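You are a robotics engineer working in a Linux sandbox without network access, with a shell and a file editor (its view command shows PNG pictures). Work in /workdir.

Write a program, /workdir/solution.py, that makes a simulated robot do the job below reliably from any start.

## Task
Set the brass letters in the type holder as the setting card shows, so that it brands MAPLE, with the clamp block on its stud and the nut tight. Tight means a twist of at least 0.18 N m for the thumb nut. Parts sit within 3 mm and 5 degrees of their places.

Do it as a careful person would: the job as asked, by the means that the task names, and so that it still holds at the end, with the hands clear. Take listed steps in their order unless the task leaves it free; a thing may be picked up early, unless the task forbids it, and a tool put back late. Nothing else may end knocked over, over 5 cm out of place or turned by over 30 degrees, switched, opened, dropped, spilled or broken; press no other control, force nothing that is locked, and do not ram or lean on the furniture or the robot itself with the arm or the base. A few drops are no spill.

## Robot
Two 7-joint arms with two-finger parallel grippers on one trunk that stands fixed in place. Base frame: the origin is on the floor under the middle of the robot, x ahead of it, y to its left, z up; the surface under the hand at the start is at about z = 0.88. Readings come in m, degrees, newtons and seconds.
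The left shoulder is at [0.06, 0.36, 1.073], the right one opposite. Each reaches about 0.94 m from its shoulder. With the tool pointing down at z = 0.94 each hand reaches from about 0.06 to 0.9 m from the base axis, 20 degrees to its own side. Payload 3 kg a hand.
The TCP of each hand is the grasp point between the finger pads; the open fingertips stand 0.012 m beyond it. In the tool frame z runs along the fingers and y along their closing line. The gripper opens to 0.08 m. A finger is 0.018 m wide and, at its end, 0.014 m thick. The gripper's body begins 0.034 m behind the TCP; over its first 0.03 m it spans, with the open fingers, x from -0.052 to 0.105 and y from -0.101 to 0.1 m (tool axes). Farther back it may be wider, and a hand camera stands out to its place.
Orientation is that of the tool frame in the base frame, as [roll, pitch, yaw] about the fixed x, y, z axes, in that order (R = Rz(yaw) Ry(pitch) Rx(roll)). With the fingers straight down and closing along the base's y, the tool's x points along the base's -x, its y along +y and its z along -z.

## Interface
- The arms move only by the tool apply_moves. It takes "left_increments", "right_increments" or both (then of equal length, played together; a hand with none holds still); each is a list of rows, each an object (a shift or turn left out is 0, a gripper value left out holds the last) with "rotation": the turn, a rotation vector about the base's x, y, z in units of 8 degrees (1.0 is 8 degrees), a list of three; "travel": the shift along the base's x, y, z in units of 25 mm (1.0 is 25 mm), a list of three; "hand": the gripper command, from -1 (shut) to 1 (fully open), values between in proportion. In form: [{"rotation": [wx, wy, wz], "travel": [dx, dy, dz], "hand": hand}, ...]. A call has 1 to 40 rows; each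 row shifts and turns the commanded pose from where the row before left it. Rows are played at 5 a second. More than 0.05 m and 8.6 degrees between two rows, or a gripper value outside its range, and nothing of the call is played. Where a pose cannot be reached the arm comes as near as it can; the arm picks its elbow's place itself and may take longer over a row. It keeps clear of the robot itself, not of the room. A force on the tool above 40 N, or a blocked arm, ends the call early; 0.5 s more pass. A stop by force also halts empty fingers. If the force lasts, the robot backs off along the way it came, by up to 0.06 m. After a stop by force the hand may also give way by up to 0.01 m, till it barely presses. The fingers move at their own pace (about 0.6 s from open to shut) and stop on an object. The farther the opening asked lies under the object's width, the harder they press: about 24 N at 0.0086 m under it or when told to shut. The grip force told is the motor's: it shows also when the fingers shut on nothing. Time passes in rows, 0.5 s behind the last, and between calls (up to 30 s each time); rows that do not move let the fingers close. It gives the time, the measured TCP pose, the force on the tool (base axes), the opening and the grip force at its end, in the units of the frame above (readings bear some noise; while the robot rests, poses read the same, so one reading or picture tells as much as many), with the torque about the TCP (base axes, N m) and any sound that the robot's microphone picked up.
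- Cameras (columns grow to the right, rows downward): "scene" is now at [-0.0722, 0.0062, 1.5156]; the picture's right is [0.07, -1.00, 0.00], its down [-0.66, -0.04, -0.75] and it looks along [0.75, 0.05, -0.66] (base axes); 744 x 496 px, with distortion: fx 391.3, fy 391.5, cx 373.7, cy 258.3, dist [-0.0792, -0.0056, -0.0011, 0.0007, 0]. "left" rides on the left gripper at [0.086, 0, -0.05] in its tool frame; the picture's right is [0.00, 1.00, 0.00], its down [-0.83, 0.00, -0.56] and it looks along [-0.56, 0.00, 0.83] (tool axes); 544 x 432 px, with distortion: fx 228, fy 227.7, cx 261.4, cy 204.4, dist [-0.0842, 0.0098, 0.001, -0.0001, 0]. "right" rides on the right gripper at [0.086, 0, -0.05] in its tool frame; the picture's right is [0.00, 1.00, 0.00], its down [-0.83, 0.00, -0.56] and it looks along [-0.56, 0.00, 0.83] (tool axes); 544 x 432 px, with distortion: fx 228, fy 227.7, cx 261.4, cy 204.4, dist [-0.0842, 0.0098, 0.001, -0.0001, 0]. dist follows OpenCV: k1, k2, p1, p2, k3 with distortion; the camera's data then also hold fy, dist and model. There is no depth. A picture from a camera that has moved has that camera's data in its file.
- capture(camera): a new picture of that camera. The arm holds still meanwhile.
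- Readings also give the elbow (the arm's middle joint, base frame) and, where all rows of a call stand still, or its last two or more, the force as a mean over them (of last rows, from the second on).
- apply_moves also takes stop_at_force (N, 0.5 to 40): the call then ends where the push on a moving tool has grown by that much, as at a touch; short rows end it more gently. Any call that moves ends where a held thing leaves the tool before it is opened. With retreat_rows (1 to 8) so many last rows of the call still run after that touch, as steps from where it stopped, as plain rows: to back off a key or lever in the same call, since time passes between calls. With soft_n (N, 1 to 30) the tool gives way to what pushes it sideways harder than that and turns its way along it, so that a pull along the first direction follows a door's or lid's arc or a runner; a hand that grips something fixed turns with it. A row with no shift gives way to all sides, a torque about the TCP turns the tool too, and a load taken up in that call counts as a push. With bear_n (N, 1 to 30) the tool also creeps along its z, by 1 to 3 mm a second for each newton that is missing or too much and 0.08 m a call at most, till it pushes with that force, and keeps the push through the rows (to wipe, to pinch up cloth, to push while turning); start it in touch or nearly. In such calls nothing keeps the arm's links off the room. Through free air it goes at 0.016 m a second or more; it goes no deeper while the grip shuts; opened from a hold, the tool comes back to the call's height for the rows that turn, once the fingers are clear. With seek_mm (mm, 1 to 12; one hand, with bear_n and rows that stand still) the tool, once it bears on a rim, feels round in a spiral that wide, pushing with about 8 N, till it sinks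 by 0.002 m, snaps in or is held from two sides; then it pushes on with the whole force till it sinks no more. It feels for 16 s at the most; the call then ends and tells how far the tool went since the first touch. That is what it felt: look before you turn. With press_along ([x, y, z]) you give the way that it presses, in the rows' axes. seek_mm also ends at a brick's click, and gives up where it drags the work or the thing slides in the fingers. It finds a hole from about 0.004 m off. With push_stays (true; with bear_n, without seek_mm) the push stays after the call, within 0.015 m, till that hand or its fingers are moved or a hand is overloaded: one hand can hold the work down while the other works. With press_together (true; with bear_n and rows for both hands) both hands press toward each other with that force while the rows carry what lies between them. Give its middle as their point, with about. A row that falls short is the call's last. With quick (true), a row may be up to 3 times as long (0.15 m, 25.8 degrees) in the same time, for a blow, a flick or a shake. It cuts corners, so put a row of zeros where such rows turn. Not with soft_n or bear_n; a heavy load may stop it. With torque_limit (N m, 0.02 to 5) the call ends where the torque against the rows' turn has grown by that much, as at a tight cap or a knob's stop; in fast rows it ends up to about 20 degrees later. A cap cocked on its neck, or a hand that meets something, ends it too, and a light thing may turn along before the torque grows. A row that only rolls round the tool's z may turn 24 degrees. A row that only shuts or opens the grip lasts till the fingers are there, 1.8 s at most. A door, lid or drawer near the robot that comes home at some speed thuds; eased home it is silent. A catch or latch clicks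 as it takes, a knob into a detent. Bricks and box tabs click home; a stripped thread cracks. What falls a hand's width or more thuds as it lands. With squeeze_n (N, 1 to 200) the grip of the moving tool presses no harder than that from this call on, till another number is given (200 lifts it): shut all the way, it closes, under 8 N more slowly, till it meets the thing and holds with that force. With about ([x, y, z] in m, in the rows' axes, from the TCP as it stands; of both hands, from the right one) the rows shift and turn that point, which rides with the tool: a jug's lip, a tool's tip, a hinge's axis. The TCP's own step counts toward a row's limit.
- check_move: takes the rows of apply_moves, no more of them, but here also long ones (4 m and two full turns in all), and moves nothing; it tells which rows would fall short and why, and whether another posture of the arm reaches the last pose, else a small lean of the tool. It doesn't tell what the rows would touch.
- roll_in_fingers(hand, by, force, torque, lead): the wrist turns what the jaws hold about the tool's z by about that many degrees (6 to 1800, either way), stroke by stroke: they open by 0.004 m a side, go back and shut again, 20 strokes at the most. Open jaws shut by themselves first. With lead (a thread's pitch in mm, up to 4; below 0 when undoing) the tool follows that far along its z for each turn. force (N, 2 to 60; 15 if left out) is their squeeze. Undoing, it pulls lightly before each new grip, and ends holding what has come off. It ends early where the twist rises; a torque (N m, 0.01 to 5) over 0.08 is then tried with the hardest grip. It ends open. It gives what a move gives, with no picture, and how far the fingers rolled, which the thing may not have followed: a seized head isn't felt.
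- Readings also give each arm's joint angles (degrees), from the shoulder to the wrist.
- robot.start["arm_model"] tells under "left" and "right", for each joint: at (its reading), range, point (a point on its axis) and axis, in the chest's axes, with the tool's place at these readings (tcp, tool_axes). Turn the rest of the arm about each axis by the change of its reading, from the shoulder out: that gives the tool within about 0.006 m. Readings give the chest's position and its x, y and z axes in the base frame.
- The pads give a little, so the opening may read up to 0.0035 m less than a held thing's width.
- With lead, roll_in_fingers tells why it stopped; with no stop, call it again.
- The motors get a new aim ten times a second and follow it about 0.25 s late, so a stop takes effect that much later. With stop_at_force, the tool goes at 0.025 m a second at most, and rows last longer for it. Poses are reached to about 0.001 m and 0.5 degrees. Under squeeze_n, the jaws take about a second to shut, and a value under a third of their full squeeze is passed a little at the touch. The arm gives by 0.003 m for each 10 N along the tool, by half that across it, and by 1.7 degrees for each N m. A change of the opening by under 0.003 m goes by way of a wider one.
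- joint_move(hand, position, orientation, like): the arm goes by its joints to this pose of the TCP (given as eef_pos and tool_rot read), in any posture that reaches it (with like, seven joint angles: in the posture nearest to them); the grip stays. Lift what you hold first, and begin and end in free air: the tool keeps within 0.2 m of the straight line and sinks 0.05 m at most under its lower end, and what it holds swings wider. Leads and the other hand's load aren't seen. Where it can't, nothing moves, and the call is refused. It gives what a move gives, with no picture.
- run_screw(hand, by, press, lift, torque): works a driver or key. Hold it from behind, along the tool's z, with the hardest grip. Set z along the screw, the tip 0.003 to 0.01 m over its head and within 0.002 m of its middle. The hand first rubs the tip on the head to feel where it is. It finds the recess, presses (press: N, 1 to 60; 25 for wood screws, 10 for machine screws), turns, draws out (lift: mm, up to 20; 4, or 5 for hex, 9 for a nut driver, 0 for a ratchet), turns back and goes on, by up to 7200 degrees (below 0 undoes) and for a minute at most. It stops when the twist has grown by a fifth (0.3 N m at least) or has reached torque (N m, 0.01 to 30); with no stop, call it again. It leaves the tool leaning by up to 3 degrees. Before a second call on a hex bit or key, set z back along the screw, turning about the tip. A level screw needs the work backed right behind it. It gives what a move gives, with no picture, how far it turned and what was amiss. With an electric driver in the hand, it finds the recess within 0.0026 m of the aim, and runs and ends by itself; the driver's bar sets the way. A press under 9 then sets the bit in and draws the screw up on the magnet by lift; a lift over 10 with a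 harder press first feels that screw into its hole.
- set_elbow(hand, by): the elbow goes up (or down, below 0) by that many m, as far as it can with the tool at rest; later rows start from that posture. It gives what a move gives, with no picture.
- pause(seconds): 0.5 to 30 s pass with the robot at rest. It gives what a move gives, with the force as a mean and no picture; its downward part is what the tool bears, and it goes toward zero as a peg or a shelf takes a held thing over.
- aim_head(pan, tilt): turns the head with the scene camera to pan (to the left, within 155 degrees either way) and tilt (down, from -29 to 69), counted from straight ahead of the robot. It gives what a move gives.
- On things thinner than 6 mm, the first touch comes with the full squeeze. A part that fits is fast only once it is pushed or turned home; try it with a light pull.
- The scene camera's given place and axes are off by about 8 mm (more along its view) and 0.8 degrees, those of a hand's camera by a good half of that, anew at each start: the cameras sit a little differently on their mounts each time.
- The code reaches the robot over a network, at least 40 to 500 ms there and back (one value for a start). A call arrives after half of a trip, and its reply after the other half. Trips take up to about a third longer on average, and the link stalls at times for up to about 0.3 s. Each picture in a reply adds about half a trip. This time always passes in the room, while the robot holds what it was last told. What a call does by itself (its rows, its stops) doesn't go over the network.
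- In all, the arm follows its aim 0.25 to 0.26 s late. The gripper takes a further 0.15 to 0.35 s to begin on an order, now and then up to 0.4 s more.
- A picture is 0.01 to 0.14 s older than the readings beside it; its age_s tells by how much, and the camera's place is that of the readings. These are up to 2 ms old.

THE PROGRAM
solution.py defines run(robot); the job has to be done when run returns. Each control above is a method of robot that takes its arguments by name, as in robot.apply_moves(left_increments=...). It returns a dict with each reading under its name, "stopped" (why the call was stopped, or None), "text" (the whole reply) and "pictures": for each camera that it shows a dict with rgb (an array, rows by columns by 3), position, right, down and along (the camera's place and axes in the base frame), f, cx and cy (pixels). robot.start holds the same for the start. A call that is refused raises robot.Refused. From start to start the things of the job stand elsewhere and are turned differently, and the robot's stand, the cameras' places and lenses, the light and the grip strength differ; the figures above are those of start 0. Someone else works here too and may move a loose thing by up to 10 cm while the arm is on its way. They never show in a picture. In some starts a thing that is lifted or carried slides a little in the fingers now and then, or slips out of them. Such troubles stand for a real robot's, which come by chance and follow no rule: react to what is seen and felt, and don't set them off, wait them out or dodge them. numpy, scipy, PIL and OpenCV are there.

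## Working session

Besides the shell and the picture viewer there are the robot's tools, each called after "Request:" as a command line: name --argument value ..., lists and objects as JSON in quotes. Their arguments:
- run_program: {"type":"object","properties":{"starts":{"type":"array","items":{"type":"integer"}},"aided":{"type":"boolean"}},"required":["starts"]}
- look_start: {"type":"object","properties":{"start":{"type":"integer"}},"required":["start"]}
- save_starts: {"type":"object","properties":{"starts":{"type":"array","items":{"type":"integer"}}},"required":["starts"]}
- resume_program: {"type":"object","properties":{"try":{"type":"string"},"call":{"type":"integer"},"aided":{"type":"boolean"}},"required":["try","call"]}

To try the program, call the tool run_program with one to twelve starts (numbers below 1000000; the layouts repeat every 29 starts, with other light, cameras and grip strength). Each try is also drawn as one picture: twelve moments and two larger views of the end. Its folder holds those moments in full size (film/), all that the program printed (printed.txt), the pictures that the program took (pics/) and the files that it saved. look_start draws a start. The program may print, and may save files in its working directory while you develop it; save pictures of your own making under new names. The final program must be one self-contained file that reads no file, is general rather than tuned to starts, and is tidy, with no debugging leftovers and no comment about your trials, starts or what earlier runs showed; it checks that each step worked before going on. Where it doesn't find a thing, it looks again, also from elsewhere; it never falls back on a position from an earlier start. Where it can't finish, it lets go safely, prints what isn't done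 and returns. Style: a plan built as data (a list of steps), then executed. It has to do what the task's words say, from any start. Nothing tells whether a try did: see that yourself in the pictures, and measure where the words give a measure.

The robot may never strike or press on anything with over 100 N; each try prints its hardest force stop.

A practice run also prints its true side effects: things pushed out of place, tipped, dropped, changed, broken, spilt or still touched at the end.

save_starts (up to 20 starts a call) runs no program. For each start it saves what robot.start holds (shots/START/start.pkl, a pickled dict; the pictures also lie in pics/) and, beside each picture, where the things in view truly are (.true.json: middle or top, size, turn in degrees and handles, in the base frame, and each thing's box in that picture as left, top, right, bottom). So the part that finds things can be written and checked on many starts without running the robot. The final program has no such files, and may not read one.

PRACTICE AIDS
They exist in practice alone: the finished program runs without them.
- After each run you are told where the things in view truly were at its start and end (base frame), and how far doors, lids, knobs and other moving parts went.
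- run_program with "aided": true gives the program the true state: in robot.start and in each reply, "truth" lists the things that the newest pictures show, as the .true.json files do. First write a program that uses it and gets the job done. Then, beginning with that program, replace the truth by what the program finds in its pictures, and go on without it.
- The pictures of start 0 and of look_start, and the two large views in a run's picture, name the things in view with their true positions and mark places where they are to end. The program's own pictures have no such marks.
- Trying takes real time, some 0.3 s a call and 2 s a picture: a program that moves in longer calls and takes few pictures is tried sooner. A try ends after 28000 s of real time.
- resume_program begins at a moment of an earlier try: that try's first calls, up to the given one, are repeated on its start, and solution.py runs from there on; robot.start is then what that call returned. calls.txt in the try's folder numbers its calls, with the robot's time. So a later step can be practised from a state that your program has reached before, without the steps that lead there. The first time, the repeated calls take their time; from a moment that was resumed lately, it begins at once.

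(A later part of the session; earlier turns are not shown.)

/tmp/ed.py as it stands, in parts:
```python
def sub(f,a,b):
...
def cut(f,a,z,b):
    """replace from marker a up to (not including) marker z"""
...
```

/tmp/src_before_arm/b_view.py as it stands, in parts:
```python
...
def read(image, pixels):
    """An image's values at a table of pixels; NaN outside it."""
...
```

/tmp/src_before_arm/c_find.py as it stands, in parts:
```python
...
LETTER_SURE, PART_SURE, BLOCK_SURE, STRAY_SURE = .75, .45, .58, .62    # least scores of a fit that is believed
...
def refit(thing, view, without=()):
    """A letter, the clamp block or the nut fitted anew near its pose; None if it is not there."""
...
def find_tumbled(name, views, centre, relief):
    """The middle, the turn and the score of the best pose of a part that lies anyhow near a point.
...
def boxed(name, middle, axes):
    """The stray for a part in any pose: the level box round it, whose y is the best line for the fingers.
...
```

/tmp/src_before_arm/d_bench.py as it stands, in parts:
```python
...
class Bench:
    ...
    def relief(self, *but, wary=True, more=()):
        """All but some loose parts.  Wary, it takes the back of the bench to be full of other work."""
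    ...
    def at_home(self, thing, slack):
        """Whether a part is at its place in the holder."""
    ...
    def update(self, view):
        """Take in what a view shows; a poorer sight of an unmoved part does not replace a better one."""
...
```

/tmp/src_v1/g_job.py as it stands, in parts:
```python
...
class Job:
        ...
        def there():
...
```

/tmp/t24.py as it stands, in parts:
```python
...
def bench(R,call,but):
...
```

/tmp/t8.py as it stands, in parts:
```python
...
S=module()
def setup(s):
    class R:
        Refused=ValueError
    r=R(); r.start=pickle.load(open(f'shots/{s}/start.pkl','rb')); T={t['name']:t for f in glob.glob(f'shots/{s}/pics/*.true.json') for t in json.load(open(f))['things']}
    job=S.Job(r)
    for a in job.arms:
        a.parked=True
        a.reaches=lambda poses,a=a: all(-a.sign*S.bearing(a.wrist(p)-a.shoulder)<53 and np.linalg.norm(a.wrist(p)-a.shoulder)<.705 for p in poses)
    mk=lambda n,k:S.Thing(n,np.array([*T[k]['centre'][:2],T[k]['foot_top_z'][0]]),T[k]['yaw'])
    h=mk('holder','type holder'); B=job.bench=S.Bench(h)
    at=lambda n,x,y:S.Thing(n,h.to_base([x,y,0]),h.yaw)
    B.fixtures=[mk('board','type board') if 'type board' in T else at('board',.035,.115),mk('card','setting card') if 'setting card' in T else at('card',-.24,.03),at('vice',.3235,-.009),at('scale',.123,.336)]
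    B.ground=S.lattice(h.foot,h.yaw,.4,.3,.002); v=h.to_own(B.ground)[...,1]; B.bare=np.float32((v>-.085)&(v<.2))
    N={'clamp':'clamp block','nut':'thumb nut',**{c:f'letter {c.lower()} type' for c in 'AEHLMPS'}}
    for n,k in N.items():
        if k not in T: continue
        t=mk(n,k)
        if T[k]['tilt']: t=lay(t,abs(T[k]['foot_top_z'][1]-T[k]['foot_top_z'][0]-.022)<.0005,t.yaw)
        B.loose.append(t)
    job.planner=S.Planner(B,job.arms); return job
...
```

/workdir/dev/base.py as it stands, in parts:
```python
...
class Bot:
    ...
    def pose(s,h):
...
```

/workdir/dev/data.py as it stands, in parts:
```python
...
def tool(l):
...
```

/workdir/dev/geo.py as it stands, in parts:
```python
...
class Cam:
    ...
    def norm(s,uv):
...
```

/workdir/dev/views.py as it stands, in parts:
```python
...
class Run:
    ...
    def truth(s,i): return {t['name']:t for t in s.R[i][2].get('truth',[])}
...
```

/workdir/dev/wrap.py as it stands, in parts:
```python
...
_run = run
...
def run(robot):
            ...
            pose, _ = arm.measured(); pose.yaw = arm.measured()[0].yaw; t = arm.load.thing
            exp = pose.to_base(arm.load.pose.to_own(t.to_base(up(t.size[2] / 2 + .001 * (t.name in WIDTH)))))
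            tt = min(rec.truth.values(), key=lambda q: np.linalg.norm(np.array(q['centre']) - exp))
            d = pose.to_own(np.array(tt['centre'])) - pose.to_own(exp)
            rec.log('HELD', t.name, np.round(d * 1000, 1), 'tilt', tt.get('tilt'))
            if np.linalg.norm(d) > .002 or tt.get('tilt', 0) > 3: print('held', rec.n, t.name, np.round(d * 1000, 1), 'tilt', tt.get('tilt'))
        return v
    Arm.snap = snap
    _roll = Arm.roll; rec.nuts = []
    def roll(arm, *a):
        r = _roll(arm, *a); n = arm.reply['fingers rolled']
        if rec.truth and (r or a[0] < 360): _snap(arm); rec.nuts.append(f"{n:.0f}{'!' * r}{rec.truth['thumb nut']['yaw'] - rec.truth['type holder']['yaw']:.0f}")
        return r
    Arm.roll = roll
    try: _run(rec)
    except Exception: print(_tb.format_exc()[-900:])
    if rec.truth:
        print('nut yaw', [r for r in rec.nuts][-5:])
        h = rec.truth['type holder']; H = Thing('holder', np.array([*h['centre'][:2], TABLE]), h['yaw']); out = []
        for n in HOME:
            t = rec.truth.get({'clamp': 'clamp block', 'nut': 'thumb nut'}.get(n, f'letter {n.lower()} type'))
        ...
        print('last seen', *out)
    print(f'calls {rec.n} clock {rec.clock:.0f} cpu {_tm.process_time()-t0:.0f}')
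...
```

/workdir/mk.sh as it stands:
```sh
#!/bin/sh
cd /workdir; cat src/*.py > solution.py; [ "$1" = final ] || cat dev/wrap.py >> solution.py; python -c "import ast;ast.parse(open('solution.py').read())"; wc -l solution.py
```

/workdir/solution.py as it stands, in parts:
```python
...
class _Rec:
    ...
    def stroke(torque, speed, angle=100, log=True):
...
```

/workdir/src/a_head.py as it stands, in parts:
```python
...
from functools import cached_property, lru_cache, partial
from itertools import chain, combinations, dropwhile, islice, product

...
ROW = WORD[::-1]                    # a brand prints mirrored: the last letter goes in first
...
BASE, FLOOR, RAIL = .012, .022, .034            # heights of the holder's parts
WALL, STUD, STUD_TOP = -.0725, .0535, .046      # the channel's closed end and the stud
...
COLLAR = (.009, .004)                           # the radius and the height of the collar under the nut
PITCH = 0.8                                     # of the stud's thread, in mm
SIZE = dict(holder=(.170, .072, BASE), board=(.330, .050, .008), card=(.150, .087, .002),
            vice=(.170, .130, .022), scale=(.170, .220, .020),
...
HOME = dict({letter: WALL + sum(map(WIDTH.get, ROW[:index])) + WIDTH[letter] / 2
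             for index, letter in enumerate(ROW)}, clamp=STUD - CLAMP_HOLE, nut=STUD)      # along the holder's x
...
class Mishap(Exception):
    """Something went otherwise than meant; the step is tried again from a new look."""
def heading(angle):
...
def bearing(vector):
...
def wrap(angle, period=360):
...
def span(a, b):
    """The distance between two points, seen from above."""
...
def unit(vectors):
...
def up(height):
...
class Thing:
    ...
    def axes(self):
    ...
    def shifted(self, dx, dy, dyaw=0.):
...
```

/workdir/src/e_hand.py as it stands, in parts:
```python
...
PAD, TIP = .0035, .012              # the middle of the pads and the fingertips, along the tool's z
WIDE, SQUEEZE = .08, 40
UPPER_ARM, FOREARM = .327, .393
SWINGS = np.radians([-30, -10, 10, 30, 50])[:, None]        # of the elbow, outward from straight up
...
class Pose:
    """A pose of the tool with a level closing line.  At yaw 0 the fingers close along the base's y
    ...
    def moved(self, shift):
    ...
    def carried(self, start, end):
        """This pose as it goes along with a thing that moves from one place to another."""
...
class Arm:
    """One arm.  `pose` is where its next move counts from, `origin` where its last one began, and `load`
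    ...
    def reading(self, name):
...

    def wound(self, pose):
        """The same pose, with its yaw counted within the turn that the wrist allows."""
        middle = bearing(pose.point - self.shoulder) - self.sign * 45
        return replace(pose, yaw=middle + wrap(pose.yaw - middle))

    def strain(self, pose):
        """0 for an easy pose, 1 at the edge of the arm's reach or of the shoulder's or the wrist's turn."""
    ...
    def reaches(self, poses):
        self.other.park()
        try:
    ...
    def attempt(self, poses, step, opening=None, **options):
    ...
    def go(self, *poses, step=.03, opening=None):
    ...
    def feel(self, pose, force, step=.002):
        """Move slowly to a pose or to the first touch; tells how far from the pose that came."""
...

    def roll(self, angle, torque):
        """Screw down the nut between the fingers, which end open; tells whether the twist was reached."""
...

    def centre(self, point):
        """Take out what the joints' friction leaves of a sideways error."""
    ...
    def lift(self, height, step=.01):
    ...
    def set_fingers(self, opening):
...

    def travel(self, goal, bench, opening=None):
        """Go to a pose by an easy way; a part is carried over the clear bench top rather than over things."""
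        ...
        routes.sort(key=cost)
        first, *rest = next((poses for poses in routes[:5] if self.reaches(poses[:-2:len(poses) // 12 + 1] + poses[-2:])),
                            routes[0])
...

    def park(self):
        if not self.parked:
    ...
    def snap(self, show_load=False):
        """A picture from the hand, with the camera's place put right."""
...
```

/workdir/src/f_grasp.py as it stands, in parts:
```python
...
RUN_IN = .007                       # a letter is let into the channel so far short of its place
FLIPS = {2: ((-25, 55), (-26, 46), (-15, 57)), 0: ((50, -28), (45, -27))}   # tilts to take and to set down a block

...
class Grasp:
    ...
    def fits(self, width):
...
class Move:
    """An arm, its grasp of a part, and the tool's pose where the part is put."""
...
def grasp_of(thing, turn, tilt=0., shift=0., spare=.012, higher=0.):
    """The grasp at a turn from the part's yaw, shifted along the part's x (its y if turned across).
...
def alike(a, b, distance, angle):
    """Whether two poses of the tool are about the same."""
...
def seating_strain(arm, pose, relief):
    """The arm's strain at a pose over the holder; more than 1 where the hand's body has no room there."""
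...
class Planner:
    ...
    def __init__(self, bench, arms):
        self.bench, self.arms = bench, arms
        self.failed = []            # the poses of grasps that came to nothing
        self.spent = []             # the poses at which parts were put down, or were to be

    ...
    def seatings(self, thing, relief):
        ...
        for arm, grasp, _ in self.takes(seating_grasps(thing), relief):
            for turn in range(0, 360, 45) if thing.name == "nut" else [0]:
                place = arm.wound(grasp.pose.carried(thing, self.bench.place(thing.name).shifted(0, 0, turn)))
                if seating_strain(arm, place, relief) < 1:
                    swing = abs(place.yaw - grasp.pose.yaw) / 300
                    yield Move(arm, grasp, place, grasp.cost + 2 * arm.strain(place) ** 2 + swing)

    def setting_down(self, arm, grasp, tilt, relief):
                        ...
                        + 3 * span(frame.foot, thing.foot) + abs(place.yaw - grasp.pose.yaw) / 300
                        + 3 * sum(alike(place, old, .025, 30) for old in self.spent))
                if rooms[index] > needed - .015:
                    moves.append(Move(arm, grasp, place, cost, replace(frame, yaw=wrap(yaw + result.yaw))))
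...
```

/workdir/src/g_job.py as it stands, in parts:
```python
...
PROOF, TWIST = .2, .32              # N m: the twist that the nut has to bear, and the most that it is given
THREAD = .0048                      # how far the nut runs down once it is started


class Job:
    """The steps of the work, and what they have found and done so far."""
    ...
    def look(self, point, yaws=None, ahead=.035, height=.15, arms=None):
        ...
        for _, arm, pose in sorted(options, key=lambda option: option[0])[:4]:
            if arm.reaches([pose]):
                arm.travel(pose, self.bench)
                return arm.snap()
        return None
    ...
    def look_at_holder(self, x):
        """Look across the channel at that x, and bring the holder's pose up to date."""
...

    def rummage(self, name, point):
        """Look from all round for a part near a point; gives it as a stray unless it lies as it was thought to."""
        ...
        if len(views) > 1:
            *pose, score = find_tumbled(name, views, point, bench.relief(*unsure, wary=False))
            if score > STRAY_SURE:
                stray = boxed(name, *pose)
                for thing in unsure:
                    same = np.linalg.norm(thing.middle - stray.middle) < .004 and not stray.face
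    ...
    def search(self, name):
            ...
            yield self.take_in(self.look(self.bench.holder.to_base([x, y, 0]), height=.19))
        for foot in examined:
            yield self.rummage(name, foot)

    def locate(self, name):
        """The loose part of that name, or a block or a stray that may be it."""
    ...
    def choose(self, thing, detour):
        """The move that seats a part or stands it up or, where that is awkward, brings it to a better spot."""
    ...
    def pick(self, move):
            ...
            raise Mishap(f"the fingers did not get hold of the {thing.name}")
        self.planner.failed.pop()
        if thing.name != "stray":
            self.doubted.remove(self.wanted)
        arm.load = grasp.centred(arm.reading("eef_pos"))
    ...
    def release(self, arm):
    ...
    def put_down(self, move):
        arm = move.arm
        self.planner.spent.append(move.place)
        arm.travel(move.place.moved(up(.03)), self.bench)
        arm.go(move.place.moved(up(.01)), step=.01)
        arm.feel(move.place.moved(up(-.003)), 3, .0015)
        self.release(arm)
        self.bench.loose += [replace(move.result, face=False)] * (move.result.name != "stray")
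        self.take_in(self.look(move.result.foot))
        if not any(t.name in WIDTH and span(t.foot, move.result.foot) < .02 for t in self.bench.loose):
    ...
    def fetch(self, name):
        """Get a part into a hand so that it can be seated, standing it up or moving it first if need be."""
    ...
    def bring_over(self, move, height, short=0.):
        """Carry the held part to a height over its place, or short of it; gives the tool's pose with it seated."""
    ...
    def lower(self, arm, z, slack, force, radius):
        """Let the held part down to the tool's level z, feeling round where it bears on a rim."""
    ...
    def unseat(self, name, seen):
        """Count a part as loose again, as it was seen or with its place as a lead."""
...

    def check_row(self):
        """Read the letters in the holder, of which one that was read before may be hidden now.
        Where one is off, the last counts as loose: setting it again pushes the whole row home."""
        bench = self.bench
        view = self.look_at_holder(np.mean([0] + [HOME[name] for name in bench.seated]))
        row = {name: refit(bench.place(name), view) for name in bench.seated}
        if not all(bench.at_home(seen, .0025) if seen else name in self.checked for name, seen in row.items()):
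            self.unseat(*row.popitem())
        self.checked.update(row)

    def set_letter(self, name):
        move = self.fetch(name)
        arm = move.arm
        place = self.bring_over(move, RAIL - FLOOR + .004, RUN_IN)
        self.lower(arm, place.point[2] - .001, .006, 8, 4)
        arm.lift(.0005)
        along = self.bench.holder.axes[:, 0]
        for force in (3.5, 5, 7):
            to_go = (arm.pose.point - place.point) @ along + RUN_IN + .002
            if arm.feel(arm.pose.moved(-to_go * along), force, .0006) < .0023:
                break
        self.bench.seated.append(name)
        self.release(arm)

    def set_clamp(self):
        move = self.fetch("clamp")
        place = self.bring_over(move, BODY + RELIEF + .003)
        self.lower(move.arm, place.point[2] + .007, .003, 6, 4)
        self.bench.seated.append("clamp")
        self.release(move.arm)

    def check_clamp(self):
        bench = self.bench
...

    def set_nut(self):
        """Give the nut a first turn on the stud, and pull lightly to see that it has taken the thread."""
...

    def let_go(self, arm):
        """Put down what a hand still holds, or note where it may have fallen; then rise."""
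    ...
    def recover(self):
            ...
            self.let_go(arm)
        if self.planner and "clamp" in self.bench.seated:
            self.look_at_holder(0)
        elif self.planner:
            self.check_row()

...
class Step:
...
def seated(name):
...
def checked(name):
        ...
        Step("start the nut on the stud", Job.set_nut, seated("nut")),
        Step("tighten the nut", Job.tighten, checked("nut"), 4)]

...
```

```bash
cd /workdir; grep -n "STRAY_SURE\|PITCH\|THREAD" src/*.py; cat > /tmp/e2.py <<'E'
exec(open('/tmp/ed.py').read())
# travel that may decline
cut('e_hand.py','    def travel(self, goal','        self.other.park()','''    def travel(self, goal, bench, opening=None, insist=True):
        """Go to a pose by an easy way; a part is carried over the clear bench top rather than over things.
        Tells whether it went, which it does only if it insists where no way is found to be within reach."""
''')
cut('e_hand.py','        first, *rest = next(','    def park(','''        way = next((poses for poses in routes[:5] if self.reaches(poses[:-2:len(poses) // 12 + 1] + poses[-2:])), None)
        if not way and not insist:
            return False
        first, *rest = way or routes[0]
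        if first.point[2] > self.pose.point[2] + .001:
            self.go(first, step=.015)
        self.go(*rest, step=step * 1.3, opening=opening)
        return True

''')
sub('g_job.py','''            if arm.reaches([pose]):
                arm.travel(pose, self.bench)
                return arm.snap()''','''            if arm.travel(pose, self.bench, insist=False):
                return arm.snap()''')
# strays
sub('g_job.py','def rummage(self, name, point):','def rummage(self, name, point, least=STRAY_SURE):')
sub('g_job.py','''            *pose, score = find_tumbled(name, views, point, bench.relief(*unsure, wary=False))
            if score > STRAY_SURE:
                stray = boxed(name, *pose)
''','''            middle, axes, score = find_tumbled(name, views, point, bench.relief(*unsure, wary=False))
            misses = sum(span(pose.point, middle) < .015 for pose in self.planner.failed)
            if score > least + .04 * misses:
                stray = boxed(name, middle, axes)
''')
sub('g_job.py','''        for foot in examined:
            yield self.rummage(name, foot)''','''        for point in leads + examined:
            yield self.rummage(name, point, STRAY_SURE - .1)''')
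sub('g_job.py','''        self.planner.failed.pop()
        if thing.name != "stray":''','''        self.planner.failed.pop()
        self.leads[self.wanted] = [point for point in self.leads.get(self.wanted, []) if span(point, thing.foot) > .02]
        if thing.name != "stray":''')
sub('g_job.py','''        self.planner.spent.append(move.place)
        arm.travel(move.place.moved(up(.03)), self.bench)
        arm.go(move.place.moved(up(.01)), step=.01)
        arm.feel(move.place.moved(up(-.003)), 3, .0015)
''','''        self.planner.spent.append(move.place)
        self.planner.failed.append(move.place)
        arm.travel(move.place.moved(up(.03)), self.bench)
        arm.go(move.place.moved(up(.01)), step=.01)
        arm.feel(move.place.moved(up(-.003)), 3, .0015)
        self.planner.failed.pop()
''')
sub('f_grasp.py','''        self.failed = []            # the poses of grasps that came to nothing
        self.spent = []             # the poses at which parts were put down, or were to be''','''        self.failed = []            # the poses at which taking a part or putting it down came to nothing
        self.spent = []             # the poses at which parts were put down''')
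sub('f_grasp.py','''                        + 3 * sum(alike(place, old, .025, 30) for old in self.spent))''','''                        + 3 * sum(alike(place, old, .025, 30) for old in self.spent)
                        + 8 * sum(alike(place, old, .05, 30) for old in self.failed))''')
# nut strokes
cut('e_hand.py','    def roll(self, angle, torque):','    def centre(','''    def twist(self, angle, torque):
        """Turn the hand clockwise about the upright, or till it meets that torque; tells whether it did."""
        stopped = self.attempt([replace(self.pose, yaw=self.pose.yaw - angle)], .01, torque_limit=torque)
        if stopped and "torque" not in stopped:
            raise Mishap(f"the turning stopped: {stopped}")
        return bool(stopped)

''')
sub('f_grasp.py','''FLIPS = {2:''','''STROKE = 100                        # the nut is turned so far at a time, which keeps the fingers off the letters
FLIPS = {2:''')
sub('f_grasp.py','''            for turn in range(0, 360, 45) if thing.name == "nut" else [0]:
                place = arm.wound(grasp.pose.carried(thing, self.bench.place(thing.name).shifted(0, 0, turn)))
                if seating_strain(arm, place, relief) < 1:
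                    swing = abs(place.yaw - grasp.pose.yaw) / 300
                    yield Move(arm, grasp, place, grasp.cost + 2 * arm.strain(place) ** 2 + swing)
''','''            place = arm.wound(grasp.pose.carried(thing, self.bench.place(thing.name)))
            if thing.name == "nut":
                place = self.stroke_start(arm, place.point)
            if seating_strain(arm, place, relief) < 1:
                swing = abs(place.yaw - grasp.pose.yaw) / 300
                yield Move(arm, grasp, place, grasp.cost + 2 * arm.strain(place) ** 2 + swing)

    def stroke_start(self, arm, point):
        """The pose from which the arm turns the nut best, with the fingers across the channel half way."""
        middle = arm.wound(Pose(point, self.bench.holder.yaw), 180)
        return replace(middle, yaw=middle.yaw + STROKE / 2)
''')
sub('e_hand.py','''    def wound(self, pose):
        """The same pose, with its yaw counted within the turn that the wrist allows."""
        middle = bearing(pose.point - self.shoulder) - self.sign * 45
        return replace(pose, yaw=middle + wrap(pose.yaw - middle))''','''    def wound(self, pose, period=360):
        """The same pose, with its yaw counted as near to the middle of the wrist's turn as the period allows."""
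        middle = bearing(pose.point - self.shoulder) - self.sign * 45
        return replace(pose, yaw=middle + wrap(pose.yaw - middle, period))''')
cut('g_job.py','    def set_nut(self):','    def let_go(','''    def stroke(self, arm, torque):
        """Grip the nut, turn it by one stroke and let go; tells whether it bore that torque."""
        nut = self.bench.place("nut")
        grasp = grasp_of(nut, 0, higher=.001)
        if not arm.load:
            arm.go(self.planner.stroke_start(arm, grasp.pose.point))
            arm.centre(nut.foot)
            arm.set_fingers(0)
        if not grasp.fits(arm.width):
            raise Mishap("the fingers did not get hold of the nut")
        arm.load = None
        bore = arm.twist(STROKE, torque)
        arm.set_fingers(EASED)
        return bore

    def set_nut(self):
        """Give the nut a first turn on the stud, and pull lightly to see that it has taken the thread."""
        move = self.fetch("nut")
        arm, load = move.arm, move.arm.load
        place = self.bring_over(move, STUD_TOP - RAIL + .005)
        self.lower(arm, place.point[2] + .001, .008, 5, 3)
        if arm.reading("eef_pos")[2] < place.point[2] + .0025:
            self.let_go(arm)
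            move = self.choose(replace(self.locate("nut"), name="stray", face=True), 99)
            self.pick(move)
            self.put_down(move)
            raise Mishap("the nut was upside down")
        self.leads["nut"] = [self.bench.place("nut").foot]
        for _ in range(4):
            self.stroke(arm, PROOF)
        arm.set_fingers(0)
        if not load.fits(arm.width):
            raise Mishap("the nut is not on the stud")
        if not arm.feel(arm.pose.moved(up(.008)), 2.5, .001) and load.fits(arm.width):
            arm.load = load
            raise Mishap("the nut has not taken the thread")
        self.bench.seated.append("nut")
        arm.set_fingers(EASED)
        arm.lift(.03)

    def tighten(self):
        """Run the nut down till it has borne the twist twice, give it more, and feel how high it stands."""
        nut = self.bench.place("nut")
        arm = min(self.planner.arms, key=lambda a: a.parked)
        top = self.planner.stroke_start(arm, nut.foot + up(nut.size[2] + TIP))
        arm.travel(top.moved(up(.01)), self.bench, EASED)
        borne = accumulate(self.stroke(arm, PROOF) for _ in range(50))
        if 2 not in borne:
            raise Mishap("the nut does not get tight")
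        for _ in range(4):
            self.stroke(arm, TWIST)
        arm.lift(.02)
        arm.set_fingers(0)
        arm.feel(top.moved(up(-.004)), 3, .001)
        proud = arm.reading("eef_pos")[2] - top.point[2]
        arm.lift(.03)
        if abs(proud) > .002:
            raise Mishap("the nut is not down on the clamp block")
        self.checked.add("nut")

    def check_work(self):
        self.check_row()
        self.checked.add("all")

''')
sub('g_job.py','''THREAD = .0048                      # how far the nut runs down once it is started
''','''EASED = .033                        # the fingers' opening between two strokes at the nut
''')
sub('a_head.py','''PITCH = 0.8                                     # of the stud's thread, in mm
''','')
sub('a_head.py','import chain,','import accumulate, chain,')
sub('g_job.py','''        view = self.look_at_holder(np.mean([0] + [HOME[name] for name in bench.seated]))
        row = {name: refit(bench.place(name), view) for name in bench.seated}
''','''        letters = [name for name in ROW if name in bench.seated]
        view = self.look_at_holder(np.mean([0] + [HOME[name] for name in letters]))
        row = {name: refit(bench.place(name), view) for name in letters}
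''')
sub('g_job.py','''        if self.planner and "clamp" in self.bench.seated:
            self.look_at_holder(0)
        elif self.planner:
            self.check_row()''','''        if self.planner:
            self.check_row()''')
sub('g_job.py','''checked("nut"), 4)]''','''checked("nut"), 4),
        Step("look the work over", Job.check_work, checked("all"), 4)]''')
E
python /tmp/e2.py; sed -i 's/STRAY_SURE = \.62/STRAY_SURE = .68/' src/c_find.py; grep -n "STRAY_SURE" src/c_find.py; sed -n 1,215p src/c_find.py
```

```text
src/a_head.py:38:PITCH = 0.8                                     # of the stud's thread, in mm
src/c_find.py:6:LETTER_SURE, PART_SURE, BLOCK_SURE, STRAY_SURE = .75, .45, .58, .62    # least scores of a fit that is believed
src/e_hand.py:228:        self.reply = self.robot.roll_in_fingers(hand=self.side, by=angle, force=SQUEEZE, torque=torque, lead=PITCH)
src/g_job.py:8:THREAD = .0048                      # how far the nut runs down once it is started
src/g_job.py:142:            if score > STRAY_SURE:
src/g_job.py:397:        arm.travel(pose.moved(up(THREAD)), self.bench, .038)
src/g_job.py:398:        if not any(roll(720, PROOF, max(0., THREAD - turns * PITCH / 1000)) and roll(240, PROOF)
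6:LETTER_SURE, PART_SURE, BLOCK_SURE, STRAY_SURE = .75, .45, .58, .62    # least scores of a fit that is believed

# ---------------------------------------------------------------- finding things in pictures

CUE = dict(holder="brass", base="iron", board="wood", card="brass", vice="blue", scale="steel", clamp="steel",
           nut="iron", block="brass", **dict.fromkeys(WIDTH, "brass"))
LETTER_SURE, PART_SURE, BLOCK_SURE, STRAY_SURE = .75, .45, .58, .62    # least scores of a fit that is believed
CARD_FRAME = np.array([(x, y, z) for x in (-.07, .07) for y, z in ((-.037, .011), (-.014, .034))])


def coloured(thing):
    """The corners of that convex part of a thing which has the colour of its cue."""
    body = thing.body()
    if thing.name in ("clamp", "nut"):
        body = body[body[:, 2] > 0]
    special = dict(holder=corners(CHANNEL), card=CARD_FRAME, vice=body * [1, 1, .55])
    return special.get(thing.name, body)


def contrast(thing, views, images, reach):
    """The step of the cue across a thing's outline, at points all round it; NaN where hidden."""
    solid, steps = thing.to_base(coloured(thing)), []
    for view, image in zip(views, images):
        ring = view.outline(solid)
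        ring = np.vstack([ring, ring[:1]])
        way = np.r_[0, np.cumsum(np.hypot(*np.diff(ring, axis=0).T))]
        even = np.linspace(0, way[-1], 120 if thing.size[0] < .1 else 360, endpoint=False)
        ring = np.c_[np.interp(even, way, ring[:, 0]), np.interp(even, way, ring[:, 1])]
        along = np.roll(ring, -1, 0) - np.roll(ring, 1, 0)
        outward = along[:, ::-1] * [1, -1] / (np.hypot(*along.T)[:, None] + 1e-9)
        offsets = np.array([-1, -.6, -.25, .25, .6, 1]) * reach
        values = read(image, ring[:, None] + outward[:, None] * offsets[:, None])
        steps.append(values[:, :3].mean(1) - values[:, 3:].mean(1))
    return np.concatenate(steps)


def climb(score, steps):
    """The changes, of about the size of the steps, that make a score greatest."""
    count = len(steps)
    best = minimize(lambda x: -score(x * steps), np.zeros(count), method="Nelder-Mead", options=dict(
        initial_simplex=np.vstack([np.zeros(count), np.eye(count)]) - 1 / (count + 1),
        xatol=.02, fatol=1e-3, maxfev=90 * count))
    return best.x * steps


def fit_outline(thing, views, without=(), reaches=(6, 2), vary=Thing.shifted, steps=None):
    """Move a thing till its outline lies on the edges of its colour, from coarse to fine."""
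    images = [view.cue(CUE[thing.name], without) for view in views]
    steps = np.array(steps or (.0006, .0006, .07 / thing.size[0]))
    for reach in reaches:
        def score(change):
            return np.nansum(contrast(vary(thing, *change), views, images, reach)) / 120
        thing = vary(thing, *climb(lambda c: score(c) - 2e-4 * np.sum((c / steps) ** 2), steps * reach))
    seen = contrast(thing, views, images, 3)
    return replace(thing, score=float(np.nansum(seen) / max(np.isfinite(seen).sum(), .35 * len(seen))),
                   sight=min(view.sight(thing.middle) for view in views))


def mosaic(views, images, points):
    """The mean of the images at points, over the views that show them; NaN where none does."""
    values = np.array([view.sample(image, points) for view, image in zip(views, images)])
    count = np.isfinite(values).sum(0)
    return np.where(count, np.nansum(values, 0) / np.maximum(count, 1), np.nan).astype(np.float32)


def patches(name, views, centre, radius, count, without=(), yaws=None):
    """Rough poses at which the pictures hold a patch of that thing's colour, size and shape."""
    part = coloured(Thing(name, np.zeros(3), 0))
    middle, extent = (part.min(0) + part.max(0)) / 2, np.ptp(part, axis=0)[:2]
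    step = .004 if extent[0] > .1 else .002
    inner = tuple(int(e / step) | 1 for e in extent)
    outer = tuple(n + 6 for n in inner)
    share = np.prod(inner) / np.prod(outer)
    images = [view.cue(CUE[name], without) for view in views]
    found = []
    for yaw in yaws or range(0, 180, dict(nut=180, clamp=15).get(name, 5)):
        points = lattice(np.r_[centre[:2], TABLE + middle[2]], yaw, radius, radius, step)
        level = np.nan_to_num(mosaic(views, images, points), nan=.15)
        level = cv2.morphologyEx(level, cv2.MORPH_CLOSE, disc(4 if name == "card" else 2))
        inside = cv2.blur(level, inner)
        score = inside - (cv2.blur(level, outer) - share * inside) / (1 - share)
        peaks = (score == cv2.dilate(score, disc(5))) & (score > .25)
        found += [Thing(name, np.r_[point[:2], TABLE], yaw, score=float(value))
                  for point, value in zip(points[peaks], score[peaks]) if span(point, centre) < radius]
    best = []
    for thing in sorted(found, key=lambda t: -t.score):
        if len(best) < count and all(span(thing.foot, b.foot) > extent[0] / 2 for b in best):
            best.append(thing)
    return best


def facing(thing):
    """A thing that looks the same both ways round, turned so that its y leads away from the robot."""
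    return thing if thing.axes[:, 1] @ thing.foot > 0 else replace(thing, yaw=wrap(thing.yaw + 180))


def darkness(thing, views, rows):
    """How dark grey the pictures show the darkest of some rows of points of a thing."""
    values = mosaic(views, [view.cues["iron"] for view in views], thing.to_base(rows))
    return float(np.nan_to_num(values).mean(1).max())


def find_holder(views, centre, radius):
    """The brass channel with the dark base along its sides, or None."""
    ledges = [[(x, y, BASE) for x in np.linspace(-.07, .07, 15)] for y in (-.028, .028)]
    fits = [fit_outline(facing(rough), views) for rough in patches("holder", views, centre, radius, 6)]
    fits = [replace(fit, score=min(fit.score, darkness(fit, views, ledges))) for fit in fits]
    return max((fit for fit in fits if fit.score > .4), key=lambda t: t.score, default=None)


def stud_ahead(holder, views):
    """The holder turned so that its x points to the end of the channel where the stud stands."""
    def stud(h):
        head = lattice(h.to_base([STUD, 0, STUD_TOP - .003]), h.yaw, .002, .002, .001)
        return 1 - np.nan_to_num(mosaic(views, [v.cues["brass"] for v in views], head), nan=1).mean()
    return max((holder, replace(holder, yaw=wrap(holder.yaw + 180))), key=stud)


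def find_fixture(name, views, holder):
    """The board, the card, the vice or the scale, which stand near the holder and roughly square to it; or None."""
    printed_nut = [[(x, -.0255, .0225) for x in np.linspace(.041, .053, 5)]]
    fits, yaws = [], [holder.yaw + turn for turn in range(-40, 41, 5)]
    for rough in patches(name, views, holder.foot, .42, 6 if name == "card" else 2, holder.solids(), yaws):
        rough = rough.shifted(0, -coloured(rough)[:, 1].mean())
        fit = fit_outline(rough, views, holder.solids(), (12, 6, 3))
        if fit.score > .15 and (name != "card" or darkness(fit, views, printed_nut) > .3):
            fits.append(fit)
    return max(fits, key=lambda t: t.score, default=None)


@lru_cache(None)
def glyph(letter, step):
    """A letter's face as the pictures show it: 1 on the brass, 0 on the strokes."""
    fine = 1e-4
    half = np.array([round((size / 2 - .001) / step) for size in (WIDTH[letter], DEPTH)])
    scale = round(step / fine)
    image = np.full((2 * half[::-1] + 1) * scale, 255, np.uint8)
    for stroke in STROKES[letter]:
        line = np.array(stroke) * [WIDTH[letter] / 2 - .0035, .0075] / fine + (half + .5) * scale - .5
        cv2.polylines(image, [np.int32(np.round(line))], False, 0, 27)
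    image = cv2.GaussianBlur(np.float32(image) / 255, (0, 0), 5)
    return cv2.resize(image, tuple(2 * half + 1), interpolation=cv2.INTER_AREA)


def face_points(letter, step=.0005):
    rows, columns = glyph(letter.name, step).shape
    return letter.to_base(lattice(up(BODY + RELIEF / 2), 0, columns // 2 * step, rows // 2 * step, step))


def likeness(letter, view):
    """How well the picture shows this letter's face at its pose, from -1 to 1."""
    seen, model = view.sample(view.cues["light"], face_points(letter)), glyph(letter.name, .0005)
    shown = np.isfinite(seen)
    if shown.mean() < .7:
        return 0.
    seen, model = seen[shown] - seen[shown].mean(), model[shown] - model[shown].mean()
    return float(seen @ model / (np.linalg.norm(seen) * np.linalg.norm(model) + 1e-9))


def fit_face(letter, view, vary=Thing.shifted, steps=(.001, .001, 4)):
    letter = vary(letter, *climb(lambda c: likeness(vary(letter, *c), view), np.array(steps)))
    brass = view.sample(view.cues["brass"], face_points(letter))[glyph(letter.name, .0005) > .9]
    score = likeness(letter, view) * min(1., 2 * float(np.nan_to_num(brass, nan=.5).mean()))
    return replace(letter, score=score, sight=view.sight(letter.middle))


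def read_faces(view, foot, radius, names=tuple(WIDTH)):
    """The standing letters that fit best within a radius of this foot."""
    step, tries = .0008, {}
    for yaw in range(0, 360, 10):
        points = lattice(foot + up(BODY + RELIEF / 2), yaw, radius + .011, radius + .011, step)
        seen = np.nan_to_num(view.sample(view.cues["light"], points), nan=.8)
        for name in names:
            model = glyph(name, step)
            _, score, _, (column, row) = cv2.minMaxLoc(cv2.matchTemplate(seen, model, cv2.TM_CCOEFF_NORMED))
            if name not in tries or score > tries[name].score:
                at = points[row + model.shape[0] // 2, column + model.shape[1] // 2]
                tries[name] = Thing(name, np.r_[at[:2], foot[2]], wrap(yaw), score=score)
    best = sorted(tries.values(), key=lambda t: -t.score)[:3]
    return [fit_face(letter, view) for letter in best if letter.score > max(.6, best[0].score - .12)]


def stands_out(letter, view, brass):
    """Whether the brass ends where this letter's body ends, as far as that is to be seen."""
    steps = contrast(letter, [view], [brass], 3)
    return np.nansum(steps) >= .3 * np.isfinite(steps).sum()


def resized(block, dx, dy, dyaw, *growth):
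    size = np.array(block.size) + np.r_[growth, np.zeros(3 - len(growth))]
    return replace(block.shifted(dx, dy, dyaw), size=tuple(np.clip(size, .014, .028)))


def fit_block(foot, views, without):
    """The brass box of about a letter's size that fits the pictures best near this foot."""
    rough = [fit_outline(Thing("block", foot, yaw, (.022, .021, .020)), views, without, (5,))
             for yaw in (0, 30, 60)]
    steps = (.0006, .0006, 3, .001, .001) + (.001,) * (len(views) > 1)
    return fit_outline(max(rough, key=lambda t: t.score), views, without, (4, 2), resized, steps)


def engraving(block, views):
    """The share of black strokes on the side at a block's x; None where no view shows that side."""
    x, y, z = block.size
    side = block.to_base([[(x / 2 + .001, across, high) for across in np.linspace(.003 - y / 2, y / 2 - .003, 15)]
                          for high in np.linspace(.003, z - .003, 15)])

    def frontal(view):
        line = view.origin - block.middle
        return line @ block.axes[:, 0] / np.linalg.norm(line)

    view = max(views, key=frontal)
    ink = view.sample(view.cues["ink"], side)
    return float(ink.mean()) if frontal(view) > .33 and np.isfinite(ink).all() else None
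```

```bash
cd /workdir; cat > /tmp/e3.py <<'E'
exec(open('/tmp/ed.py').read())
sub('c_find.py','.75, .45, .58, .62 ','.75, .45, .58, .68 ')
cut('g_job.py','    def stroke(self, arm, torque):','    def let_go(','''    def grip_nut(self, arm):
        """Shut the fingers on the nut on the stud, ready for a stroke; gives the grasp, or None if it is not there."""
        grasp = grasp_of(self.bench.place("nut"), 0, higher=.001)
        grasp.pose = self.planner.stroke_start(arm, grasp.pose.point)
        arm.go(grasp.pose)
        arm.centre(grasp.pose.point)
        arm.set_fingers(0)
        return grasp if grasp.fits(arm.width) else None

    def stroke(self, arm, torque):
        """Turn the nut by one stroke and let go; tells whether it bore that torque."""
        if arm.opening and not self.grip_nut(arm):
            raise Mishap("the fingers did not get hold of the nut")
        bore = arm.twist(STROKE, torque)
        arm.set_fingers(EASED)
        return bore

    def set_nut(self):
        """Put the nut on the stud and give it a first turn."""
        move = self.fetch("nut")
        arm = move.arm
        place = self.bring_over(move, STUD_TOP - RAIL + .005)
        self.lower(arm, place.point[2] + .001, .008, 5, 3)
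        if arm.reading("eef_pos")[2] < place.point[2] + .0025:
            self.let_go(arm)
            move = self.choose(replace(self.locate("nut"), name="stray", face=True), 99)
            self.pick(move)
            self.put_down(move)
            raise Mishap("the nut was upside down")
        self.bench.seated.append("nut")
        arm.load = None
        for _ in range(4):
            self.stroke(arm, PROOF)
        arm.lift(.02)

    def tighten(self):
        """See by a light pull that the nut has taken the thread, run it down till it has borne the twist twice,
        give it more, and feel how high it stands."""
        nut = self.bench.place("nut")
        arm = min(self.planner.arms, key=lambda a: a.parked)
        top = self.planner.stroke_start(arm, nut.foot + up(nut.size[2] + TIP))
        arm.travel(top.moved(up(.01)), self.bench, EASED)
        grasp = self.grip_nut(arm)
        if not grasp or not arm.feel(arm.pose.moved(up(.008)), 2.5, .001) and grasp.fits(arm.width):
            arm.load = grasp
            self.unseat("nut", None)
        arm.set_fingers(EASED)
        if 2 not in accumulate(self.stroke(arm, PROOF) for _ in range(50)):
            raise Mishap("the nut does not get tight")
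        for _ in range(4):
            self.stroke(arm, TWIST)
        arm.lift(.02)
        arm.set_fingers(0)
        arm.feel(top.moved(up(-.004)), 3, .001)
        proud = arm.reading("eef_pos")[2] - top.point[2]
        arm.lift(.03)
        if abs(proud) > .002:
            raise Mishap("the nut is not down on the clamp block")
        self.checked.add("nut")

    def check_work(self):
        self.checked -= set(ROW)
        self.check_row()
        self.checked.add("all")

''')
cut('g_job.py','    def check_row(self):','    def set_clamp(','''    def check_row(self):
        """Read the letters in the holder, of which one that was read before may be hidden now.
        Where one is off, the last counts as loose: setting it again pushes the whole row home."""
        bench = self.bench
        letters = [name for name in ROW if name in bench.seated]
        view = self.look_at_holder(np.mean([0] + [HOME[name] for name in letters]))
        row = {name: refit(bench.place(name), view) for name in letters}
        for name in letters:
            if not row[name] and name not in self.checked:
                view = self.look_at_holder(HOME[name] + .01)
                row[name] = refit(bench.place(name), view) or self.unseat(name, None)
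        if not all(bench.at_home(seen, .0025) for seen in row.values() if seen):
            self.unseat(*row.popitem())
        self.checked.update(row)

    def set_letter(self, name):
        """Let a letter into the channel, short of its place if there is room, and push it home."""
        move = self.fetch(name)
        arm = move.arm
        short = .001 if any(HOME[other] > HOME[name] for other in self.bench.seated) else RUN_IN
        place = self.bring_over(move, RAIL - FLOOR + .004, short)
        self.lower(arm, place.point[2] - .001, .006, 8, 4)
        arm.lift(.0005)
        along = self.bench.holder.axes[:, 0]
        for force in (3.5, 5, 7):
            to_go = (arm.pose.point - place.point) @ along + short + .002
            if arm.feel(arm.pose.moved(-to_go * along), force, .0006) < .0023:
                break
        self.bench.seated.append(name)
        self.release(arm)

''')
E
python /tmp/e3.py; ./tr.sh 022_start47 72 88 "take_in"; ./tr.sh 022_start47 284 302 "take_in"; ./tr.sh 022_start11 384 398 "take_in"
```

```text
 72 137 apply l 5 [.4105,.4448,.9437] [-179.9,-.1,135.1] F [-.9,-.3,-.7] M .0 w .0215 25.5 
 73 138 apply l 3 [.4106,.4448,.9438] [-179.9,-.1,135.1] F [-.3,.0,-1.0] M .01 w .0215 24.7 
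 74 140 apply l 3 [.4106,.4448,.9438] [-179.9,-.1,135.1] F [.3,-.4,-.6] M -.03 w .0215 25.6 
 75 141 apply l 3 [.4106,.4463,.9444] [-179.9,-.1,135.1] F [-.3,.1,-1.0] M .02 w .0215 24.7 
 75 141 < bring_over P[.4104,.4455,.9279] -45 0
 76 142 apply l 11 {'f': 4} [.4106,.4462,.9392] [-179.8,-.1,135.1] F [-1.0,-.2,-.3] M .0 w .0215 25.1 STOP4 force
 77 144 apply l 8 {'bear_n': 8} [.4106,.4455,.9277] [-179.8,-.1,135.1] F [-5.1,-2.6,9.0] M .05 w .0215 25.1 
 78 145 apply l 3 [.4105,.4456,.9277] [-179.8,.0,135.1] F [-2.8,-5.4,6.1] M .01 w .0215 25.4 
 79 147 apply l 18 {'f': 3.5} [.4092,.4471,.9278] [-179.9,.2,135.1] F [-1.8,-.8,3.3] M .0 w .0215 24.5 STOP7 force
 80 148 apply l 14 {'f': 5} [.4092,.4471,.9278] [-179.9,.1,135.1] F [-2.7,.0,3.7] M .0 w .0215 25.5 STOP2 force
 81 150 apply l 14 {'f': 7} [.4091,.447,.9278] [179.7,.2,135.1] F [-2.2,-1.1,4.1] M .02 w .0215 25.2 STOP5 force
 82 152 apply l 3 {'squeeze_n': 40} [.4091,.447,.9278] [179.7,.2,135.1] F [-.3,.5,.2] M .02 w .0335 .0 
 83 154 apply l 6 [.4094,.4473,.9556] [-179.8,.1,135.1] F [-1.0,-.8,.0] M -.01 w .0335 .1 
 86 155 apply l 3 [.4095,.4475,.9577] [-179.8,.1,135.1] F [-.1,-.7,-1.1] M .01 w .0335 .0 
 87 159 apply l 16 [.4666,.4698,.9891] [180.0,-.2,-134.5] F [.3,-.2,.4] M -.01 w .0335 .1 
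 88 159 < follow_holder holder[.4494,.4071,.88] -44.7 s0.76/.17
 88 159 > recover
285 479 apply l 3 [.5234,.4967,.9458] [179.8,-.2,40.0] F [.4,-.1,-1.0] M -.02 w .0217 25.0 
286 483 apply l 17 [.4378,.419,.9688] [179.8,-.1,135.0] F [-.6,-.2,-1.4] M .01 w .0217 25.1 
287 483 HELD A [ .5 .1 -.5] tilt 0
287 483 < follow_holder holder[.4486,.4084,.88] -44.7 s0.68/.20
288 484 apply l 5 [.4418,.4134,.9448] [179.8,-.1,135.0] F [-.7,.4,-.8] M .04 w .0217 25.4 
289 486 apply l 3 [.4425,.4139,.9445] [179.8,-.1,135.0] F [.3,.0,-1.5] M .02 w .0217 25.5 
289 486 < bring_over P[.4428,.4142,.9288] -45 0
290 487 apply l 11 {'f': 4} [.4428,.4139,.9394] [179.8,-.1,135.0] F [-.1,-.2,-1.2] M .01 w .0217 25.2 STOP5 force
291 489 apply l 8 {'bear_n': 8} [.4426,.4141,.9288] [179.7,-.1,134.9] F [-3.5,-.6,8.7] M -.01 w .0217 25.1 
292 490 apply l 3 [.4428,.4141,.9289] [-179.9,-.2,134.9] F [-2.6,-.4,5.2] M -.02 w .0217 24.8 
293 492 apply l 17 {'f': 3.5} [.4428,.4141,.9289] [-179.8,-.2,134.9] F [-.2,.1,3.6] M -.02 w .0217 25.4 STOP2 force
294 493 apply l 18 {'f': 5} [.4428,.4141,.929] [-179.8,-.2,135.0] F [-2.2,.5,3.3] M -.01 w .0217 24.7 STOP2 force
295 494 apply l 18 {'f': 7} [.4427,.414,.9289] [179.7,-.2,134.9] F [-4.0,-1.5,3.8] M -.02 w .0217 25.3 STOP5 force
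296 496 apply l 3 {'squeeze_n': 40} [.4427,.414,.9289] [179.7,-.1,134.9] F [-.5,-.5,.5] M -.03 w .0336 .1 
297 498 apply l 6 [.4433,.4152,.9556] [-179.8,-.2,134.9] F [-.1,.7,.9] M -.02 w .0336 .0 
300 500 apply l 3 [.4432,.4151,.958] [-179.8,-.2,134.9] F [.6,.3,-.2] M .01 w .0336 .1 
301 504 apply l 16 [.4652,.4706,.9897] [-179.7,-.1,-134.6] F [.7,1.0,-.3] M -.03 w .0336 .0 
302 504 < follow_holder holder[.4488,.4085,.88] -44.9 s0.74/.17
302 504 > recover
384 716 apply r 5 [.605,.007,.9416] [180.0,.0,-90.0] F [-.3,-.3,-1.6] M .02 w .0219 44.3 
385 718 apply r 3 [.6051,.0078,.9424] [180.0,.0,-90.0] F [-.3,-.8,-1.2] M -.01 w .0219 43.9 
385 718 < bring_over P[.605,.0074,.9261] 90 0
386 719 apply r 11 {'f': 4} [.6059,.0077,.9375] [179.9,.0,-90.0] F [-1.0,.3,-.6] M -.02 w .0219 43.5 STOP4 force
387 722 apply r 8 {'bear_n': 8} [.6055,.008,.9261] [180.0,.0,-90.0] F [-5.3,.3,6.9] M -.09 w .0219 44.3 
388 723 apply r 3 [.6054,.008,.9261] [180.0,.0,-90.1] F [-1.1,.8,5.2] M -.04 w .0219 44.6 
389 724 apply r 17 {'f': 3.5} [.6054,.0079,.9261] [180.0,.0,-90.1] F [-.9,-.4,-.4] M -.02 w .0219 43.6 STOP2 force
390 726 apply r 17 {'f': 5} [.6055,.0089,.9264] [180.0,.0,-90.0] F [-.9,.5,.8] M -.01 w .0219 43.8 STOP4 force
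391 727 apply r 15 {'f': 7} [.6056,.0092,.9265] [179.8,-.1,-90.2] F [-.1,-.6,-1.2] M .0 w .0219 43.7 STOP5 force
392 729 apply r 3 {'squeeze_n': 40} [.6066,.0092,.9263] [179.8,-.2,-90.2] F [-.2,.3,.5] M .03 w .0339 .1 
393 731 apply r 6 [.6061,.0087,.9563] [-179.8,.1,-90.1] F [.3,.2,-1.2] M -.04 w .0339 .1 
396 733 apply r 3 [.6059,.0077,.9581] [-179.8,.1,-90.1] F [.9,-.8,-.1] M -.01 w .0339 .0 
397 737 apply r 16 [.6608,.0486,.9906] [-179.9,.0,-179.8] F [.0,.4,-.9] M .0 w .0339 .0 
398 737 < follow_holder holder[.606,.0229,.88] -90.2 s0.62/.17
398 737 > recover
```

```bash
cd /workdir; cat > /tmp/e4.py <<'E'
exec(open('/tmp/ed.py').read())
sub('e_hand.py','''    def twist(self, angle''','''    def ease(self):
        """Give way to what presses on the tool."""
        for _ in range(4):
            force = self.reading("contact_force")
            if np.linalg.norm(force) < 2.5:
                break
            self.go(self.pose.moved(force * GIVE))

    def twist(self, angle''')
sub('e_hand.py','''UPPER_ARM, FOREARM =''','''GIVE = .00015                       # of the arm, for each newton
UPPER_ARM, FOREARM =''')
sub('g_job.py','''        arm.lift(.0005)
''','''        arm.ease()
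        arm.lift(.0007)
''')
E
python /tmp/e4.py
python - <<'E'
s=open('/tmp/t8.py').read()
s=s.replace("a.reaches=lambda poses,a=a:","a.wrist=lambda p,a=a: p.point-.207*p.axes[:,2]+.088*S.unit(np.cross(S.heading(S.bearing(p.point-a.shoulder)+90),p.axes[:,2]))\n        a.reaches=lambda poses,a=a:")
open('/tmp/t8.py','w').write(s)
s=open('/workdir/dev/wrap.py').read()
a=s.index("    _roll = Arm.roll"); b=s.index("    try: _run(rec)")
s=s[:a]+'''    _stroke = Job.stroke; rec.nuts = []; rec.strokes = 0
    def stroke(job, arm, torque):
        r = _stroke(job, arm, torque); rec.strokes += 1
        if rec.truth and (r or torque > PROOF or 20 < rec.strokes < 24): _snap(arm); rec.nuts.append(f"{'!' * r}{rec.truth['thumb nut']['yaw'] - rec.truth['type holder']['yaw']:.0f}")
        return r
    Job.stroke = stroke
'''+s[b:]
s=s.replace("print('nut yaw', [r for r in rec.nuts][-5:])","print('nut yaw', rec.strokes, *rec.nuts[-9:])")
open('/workdir/dev/wrap.py','w').write(s)
E
(OMP_NUM_THREADS=1 python /tmp/t8.py 0 0 1 2 3 4 5 6 7 8 9 > /tmp/o1 2>&1 & OMP_NUM_THREADS=1 python /tmp/t8.py 0 10 11 12 13 14 15 16 17 18 19 > /tmp/o2 2>&1; wait); cat /tmp/o1 /tmp/o2
```

```text
0 M:l3(15>15) M:l2 clamp:l2(-15>-15) clamp:r1 8 s
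1 A:r1(15>15) A:r2 clamp:r2 clamp:r1 9 s
2 E:r2B E:r3B(-25>55) E:r1 P:r2B P:r1 clamp:l3(-15>-15) clamp:r2 19 s
3 L:r1 L:r1 M:l3 M:l2 8 s
4 E:r3(27>27) E:r4B(-25>55) E:r2 L:l4(15>15) L:r2 P:l5(15>15) P:l2 M:r3(-25>55) M:r1 clamp:r1(15>15) clamp:r1 36 s
5 L:l1B L:l1 P:l2(15>15) P:l2 14 s
6  1 s
7 E:l2(-15>-15) E:l1 L:l2B(15>15) L:l1 P:l1 P:l1 14 s
8 E:l4 E:l2 L:r2B(-27>-27) L:r1 A:r2(15>15) A:r1 15 s
9 E:l3 E:r1 L:l2B L:r4B(-15>57) L:r1 M:r2B(-15>-15) M:l1 clamp:l5(-15>-15) clamp:r1 49 s
10 E:l2B(-15>-15) E:l2 5 s
11 *M:l2B(-15>-15) L:r3B(15>15) L:r3B(-25>55) L:r1 P:r2(27>27) P:r1 A:l3(-15>-15) A:r2 30 s
12 E:l1 E:l1 M:r1 M:r1 clamp:l2 clamp:r2 13 s
13 L:r1B L:r2 A:r2(15>15) A:r1 9 s
14 clamp:r2(27>27) clamp:r1 6 s
15 E:l2B E:l2 P:l2B P:l1 A:r10(15>15) A:r3(-25>55) A:r1 M:r1B M:l1 27 s
16 L:l2B(-15>-15) L:l2 clamp:l2 clamp:r2 8 s
17 L:l7B(15>15) L:r2B(-25>55) L:r1 A:r3B(15>15) A:r1 27 s
18 E:l3(-15>-15) E:l3 P:l3B(-15>-15) P:l2 A:l2B(15>15) A:l2 M:l2B(-15>-15) M:l2 21 s
19 clamp:l2(-15>-15) clamp:l1 3 s
```

```bash
cd /workdir; ./mk.sh
```

```text
2033 solution.py
```

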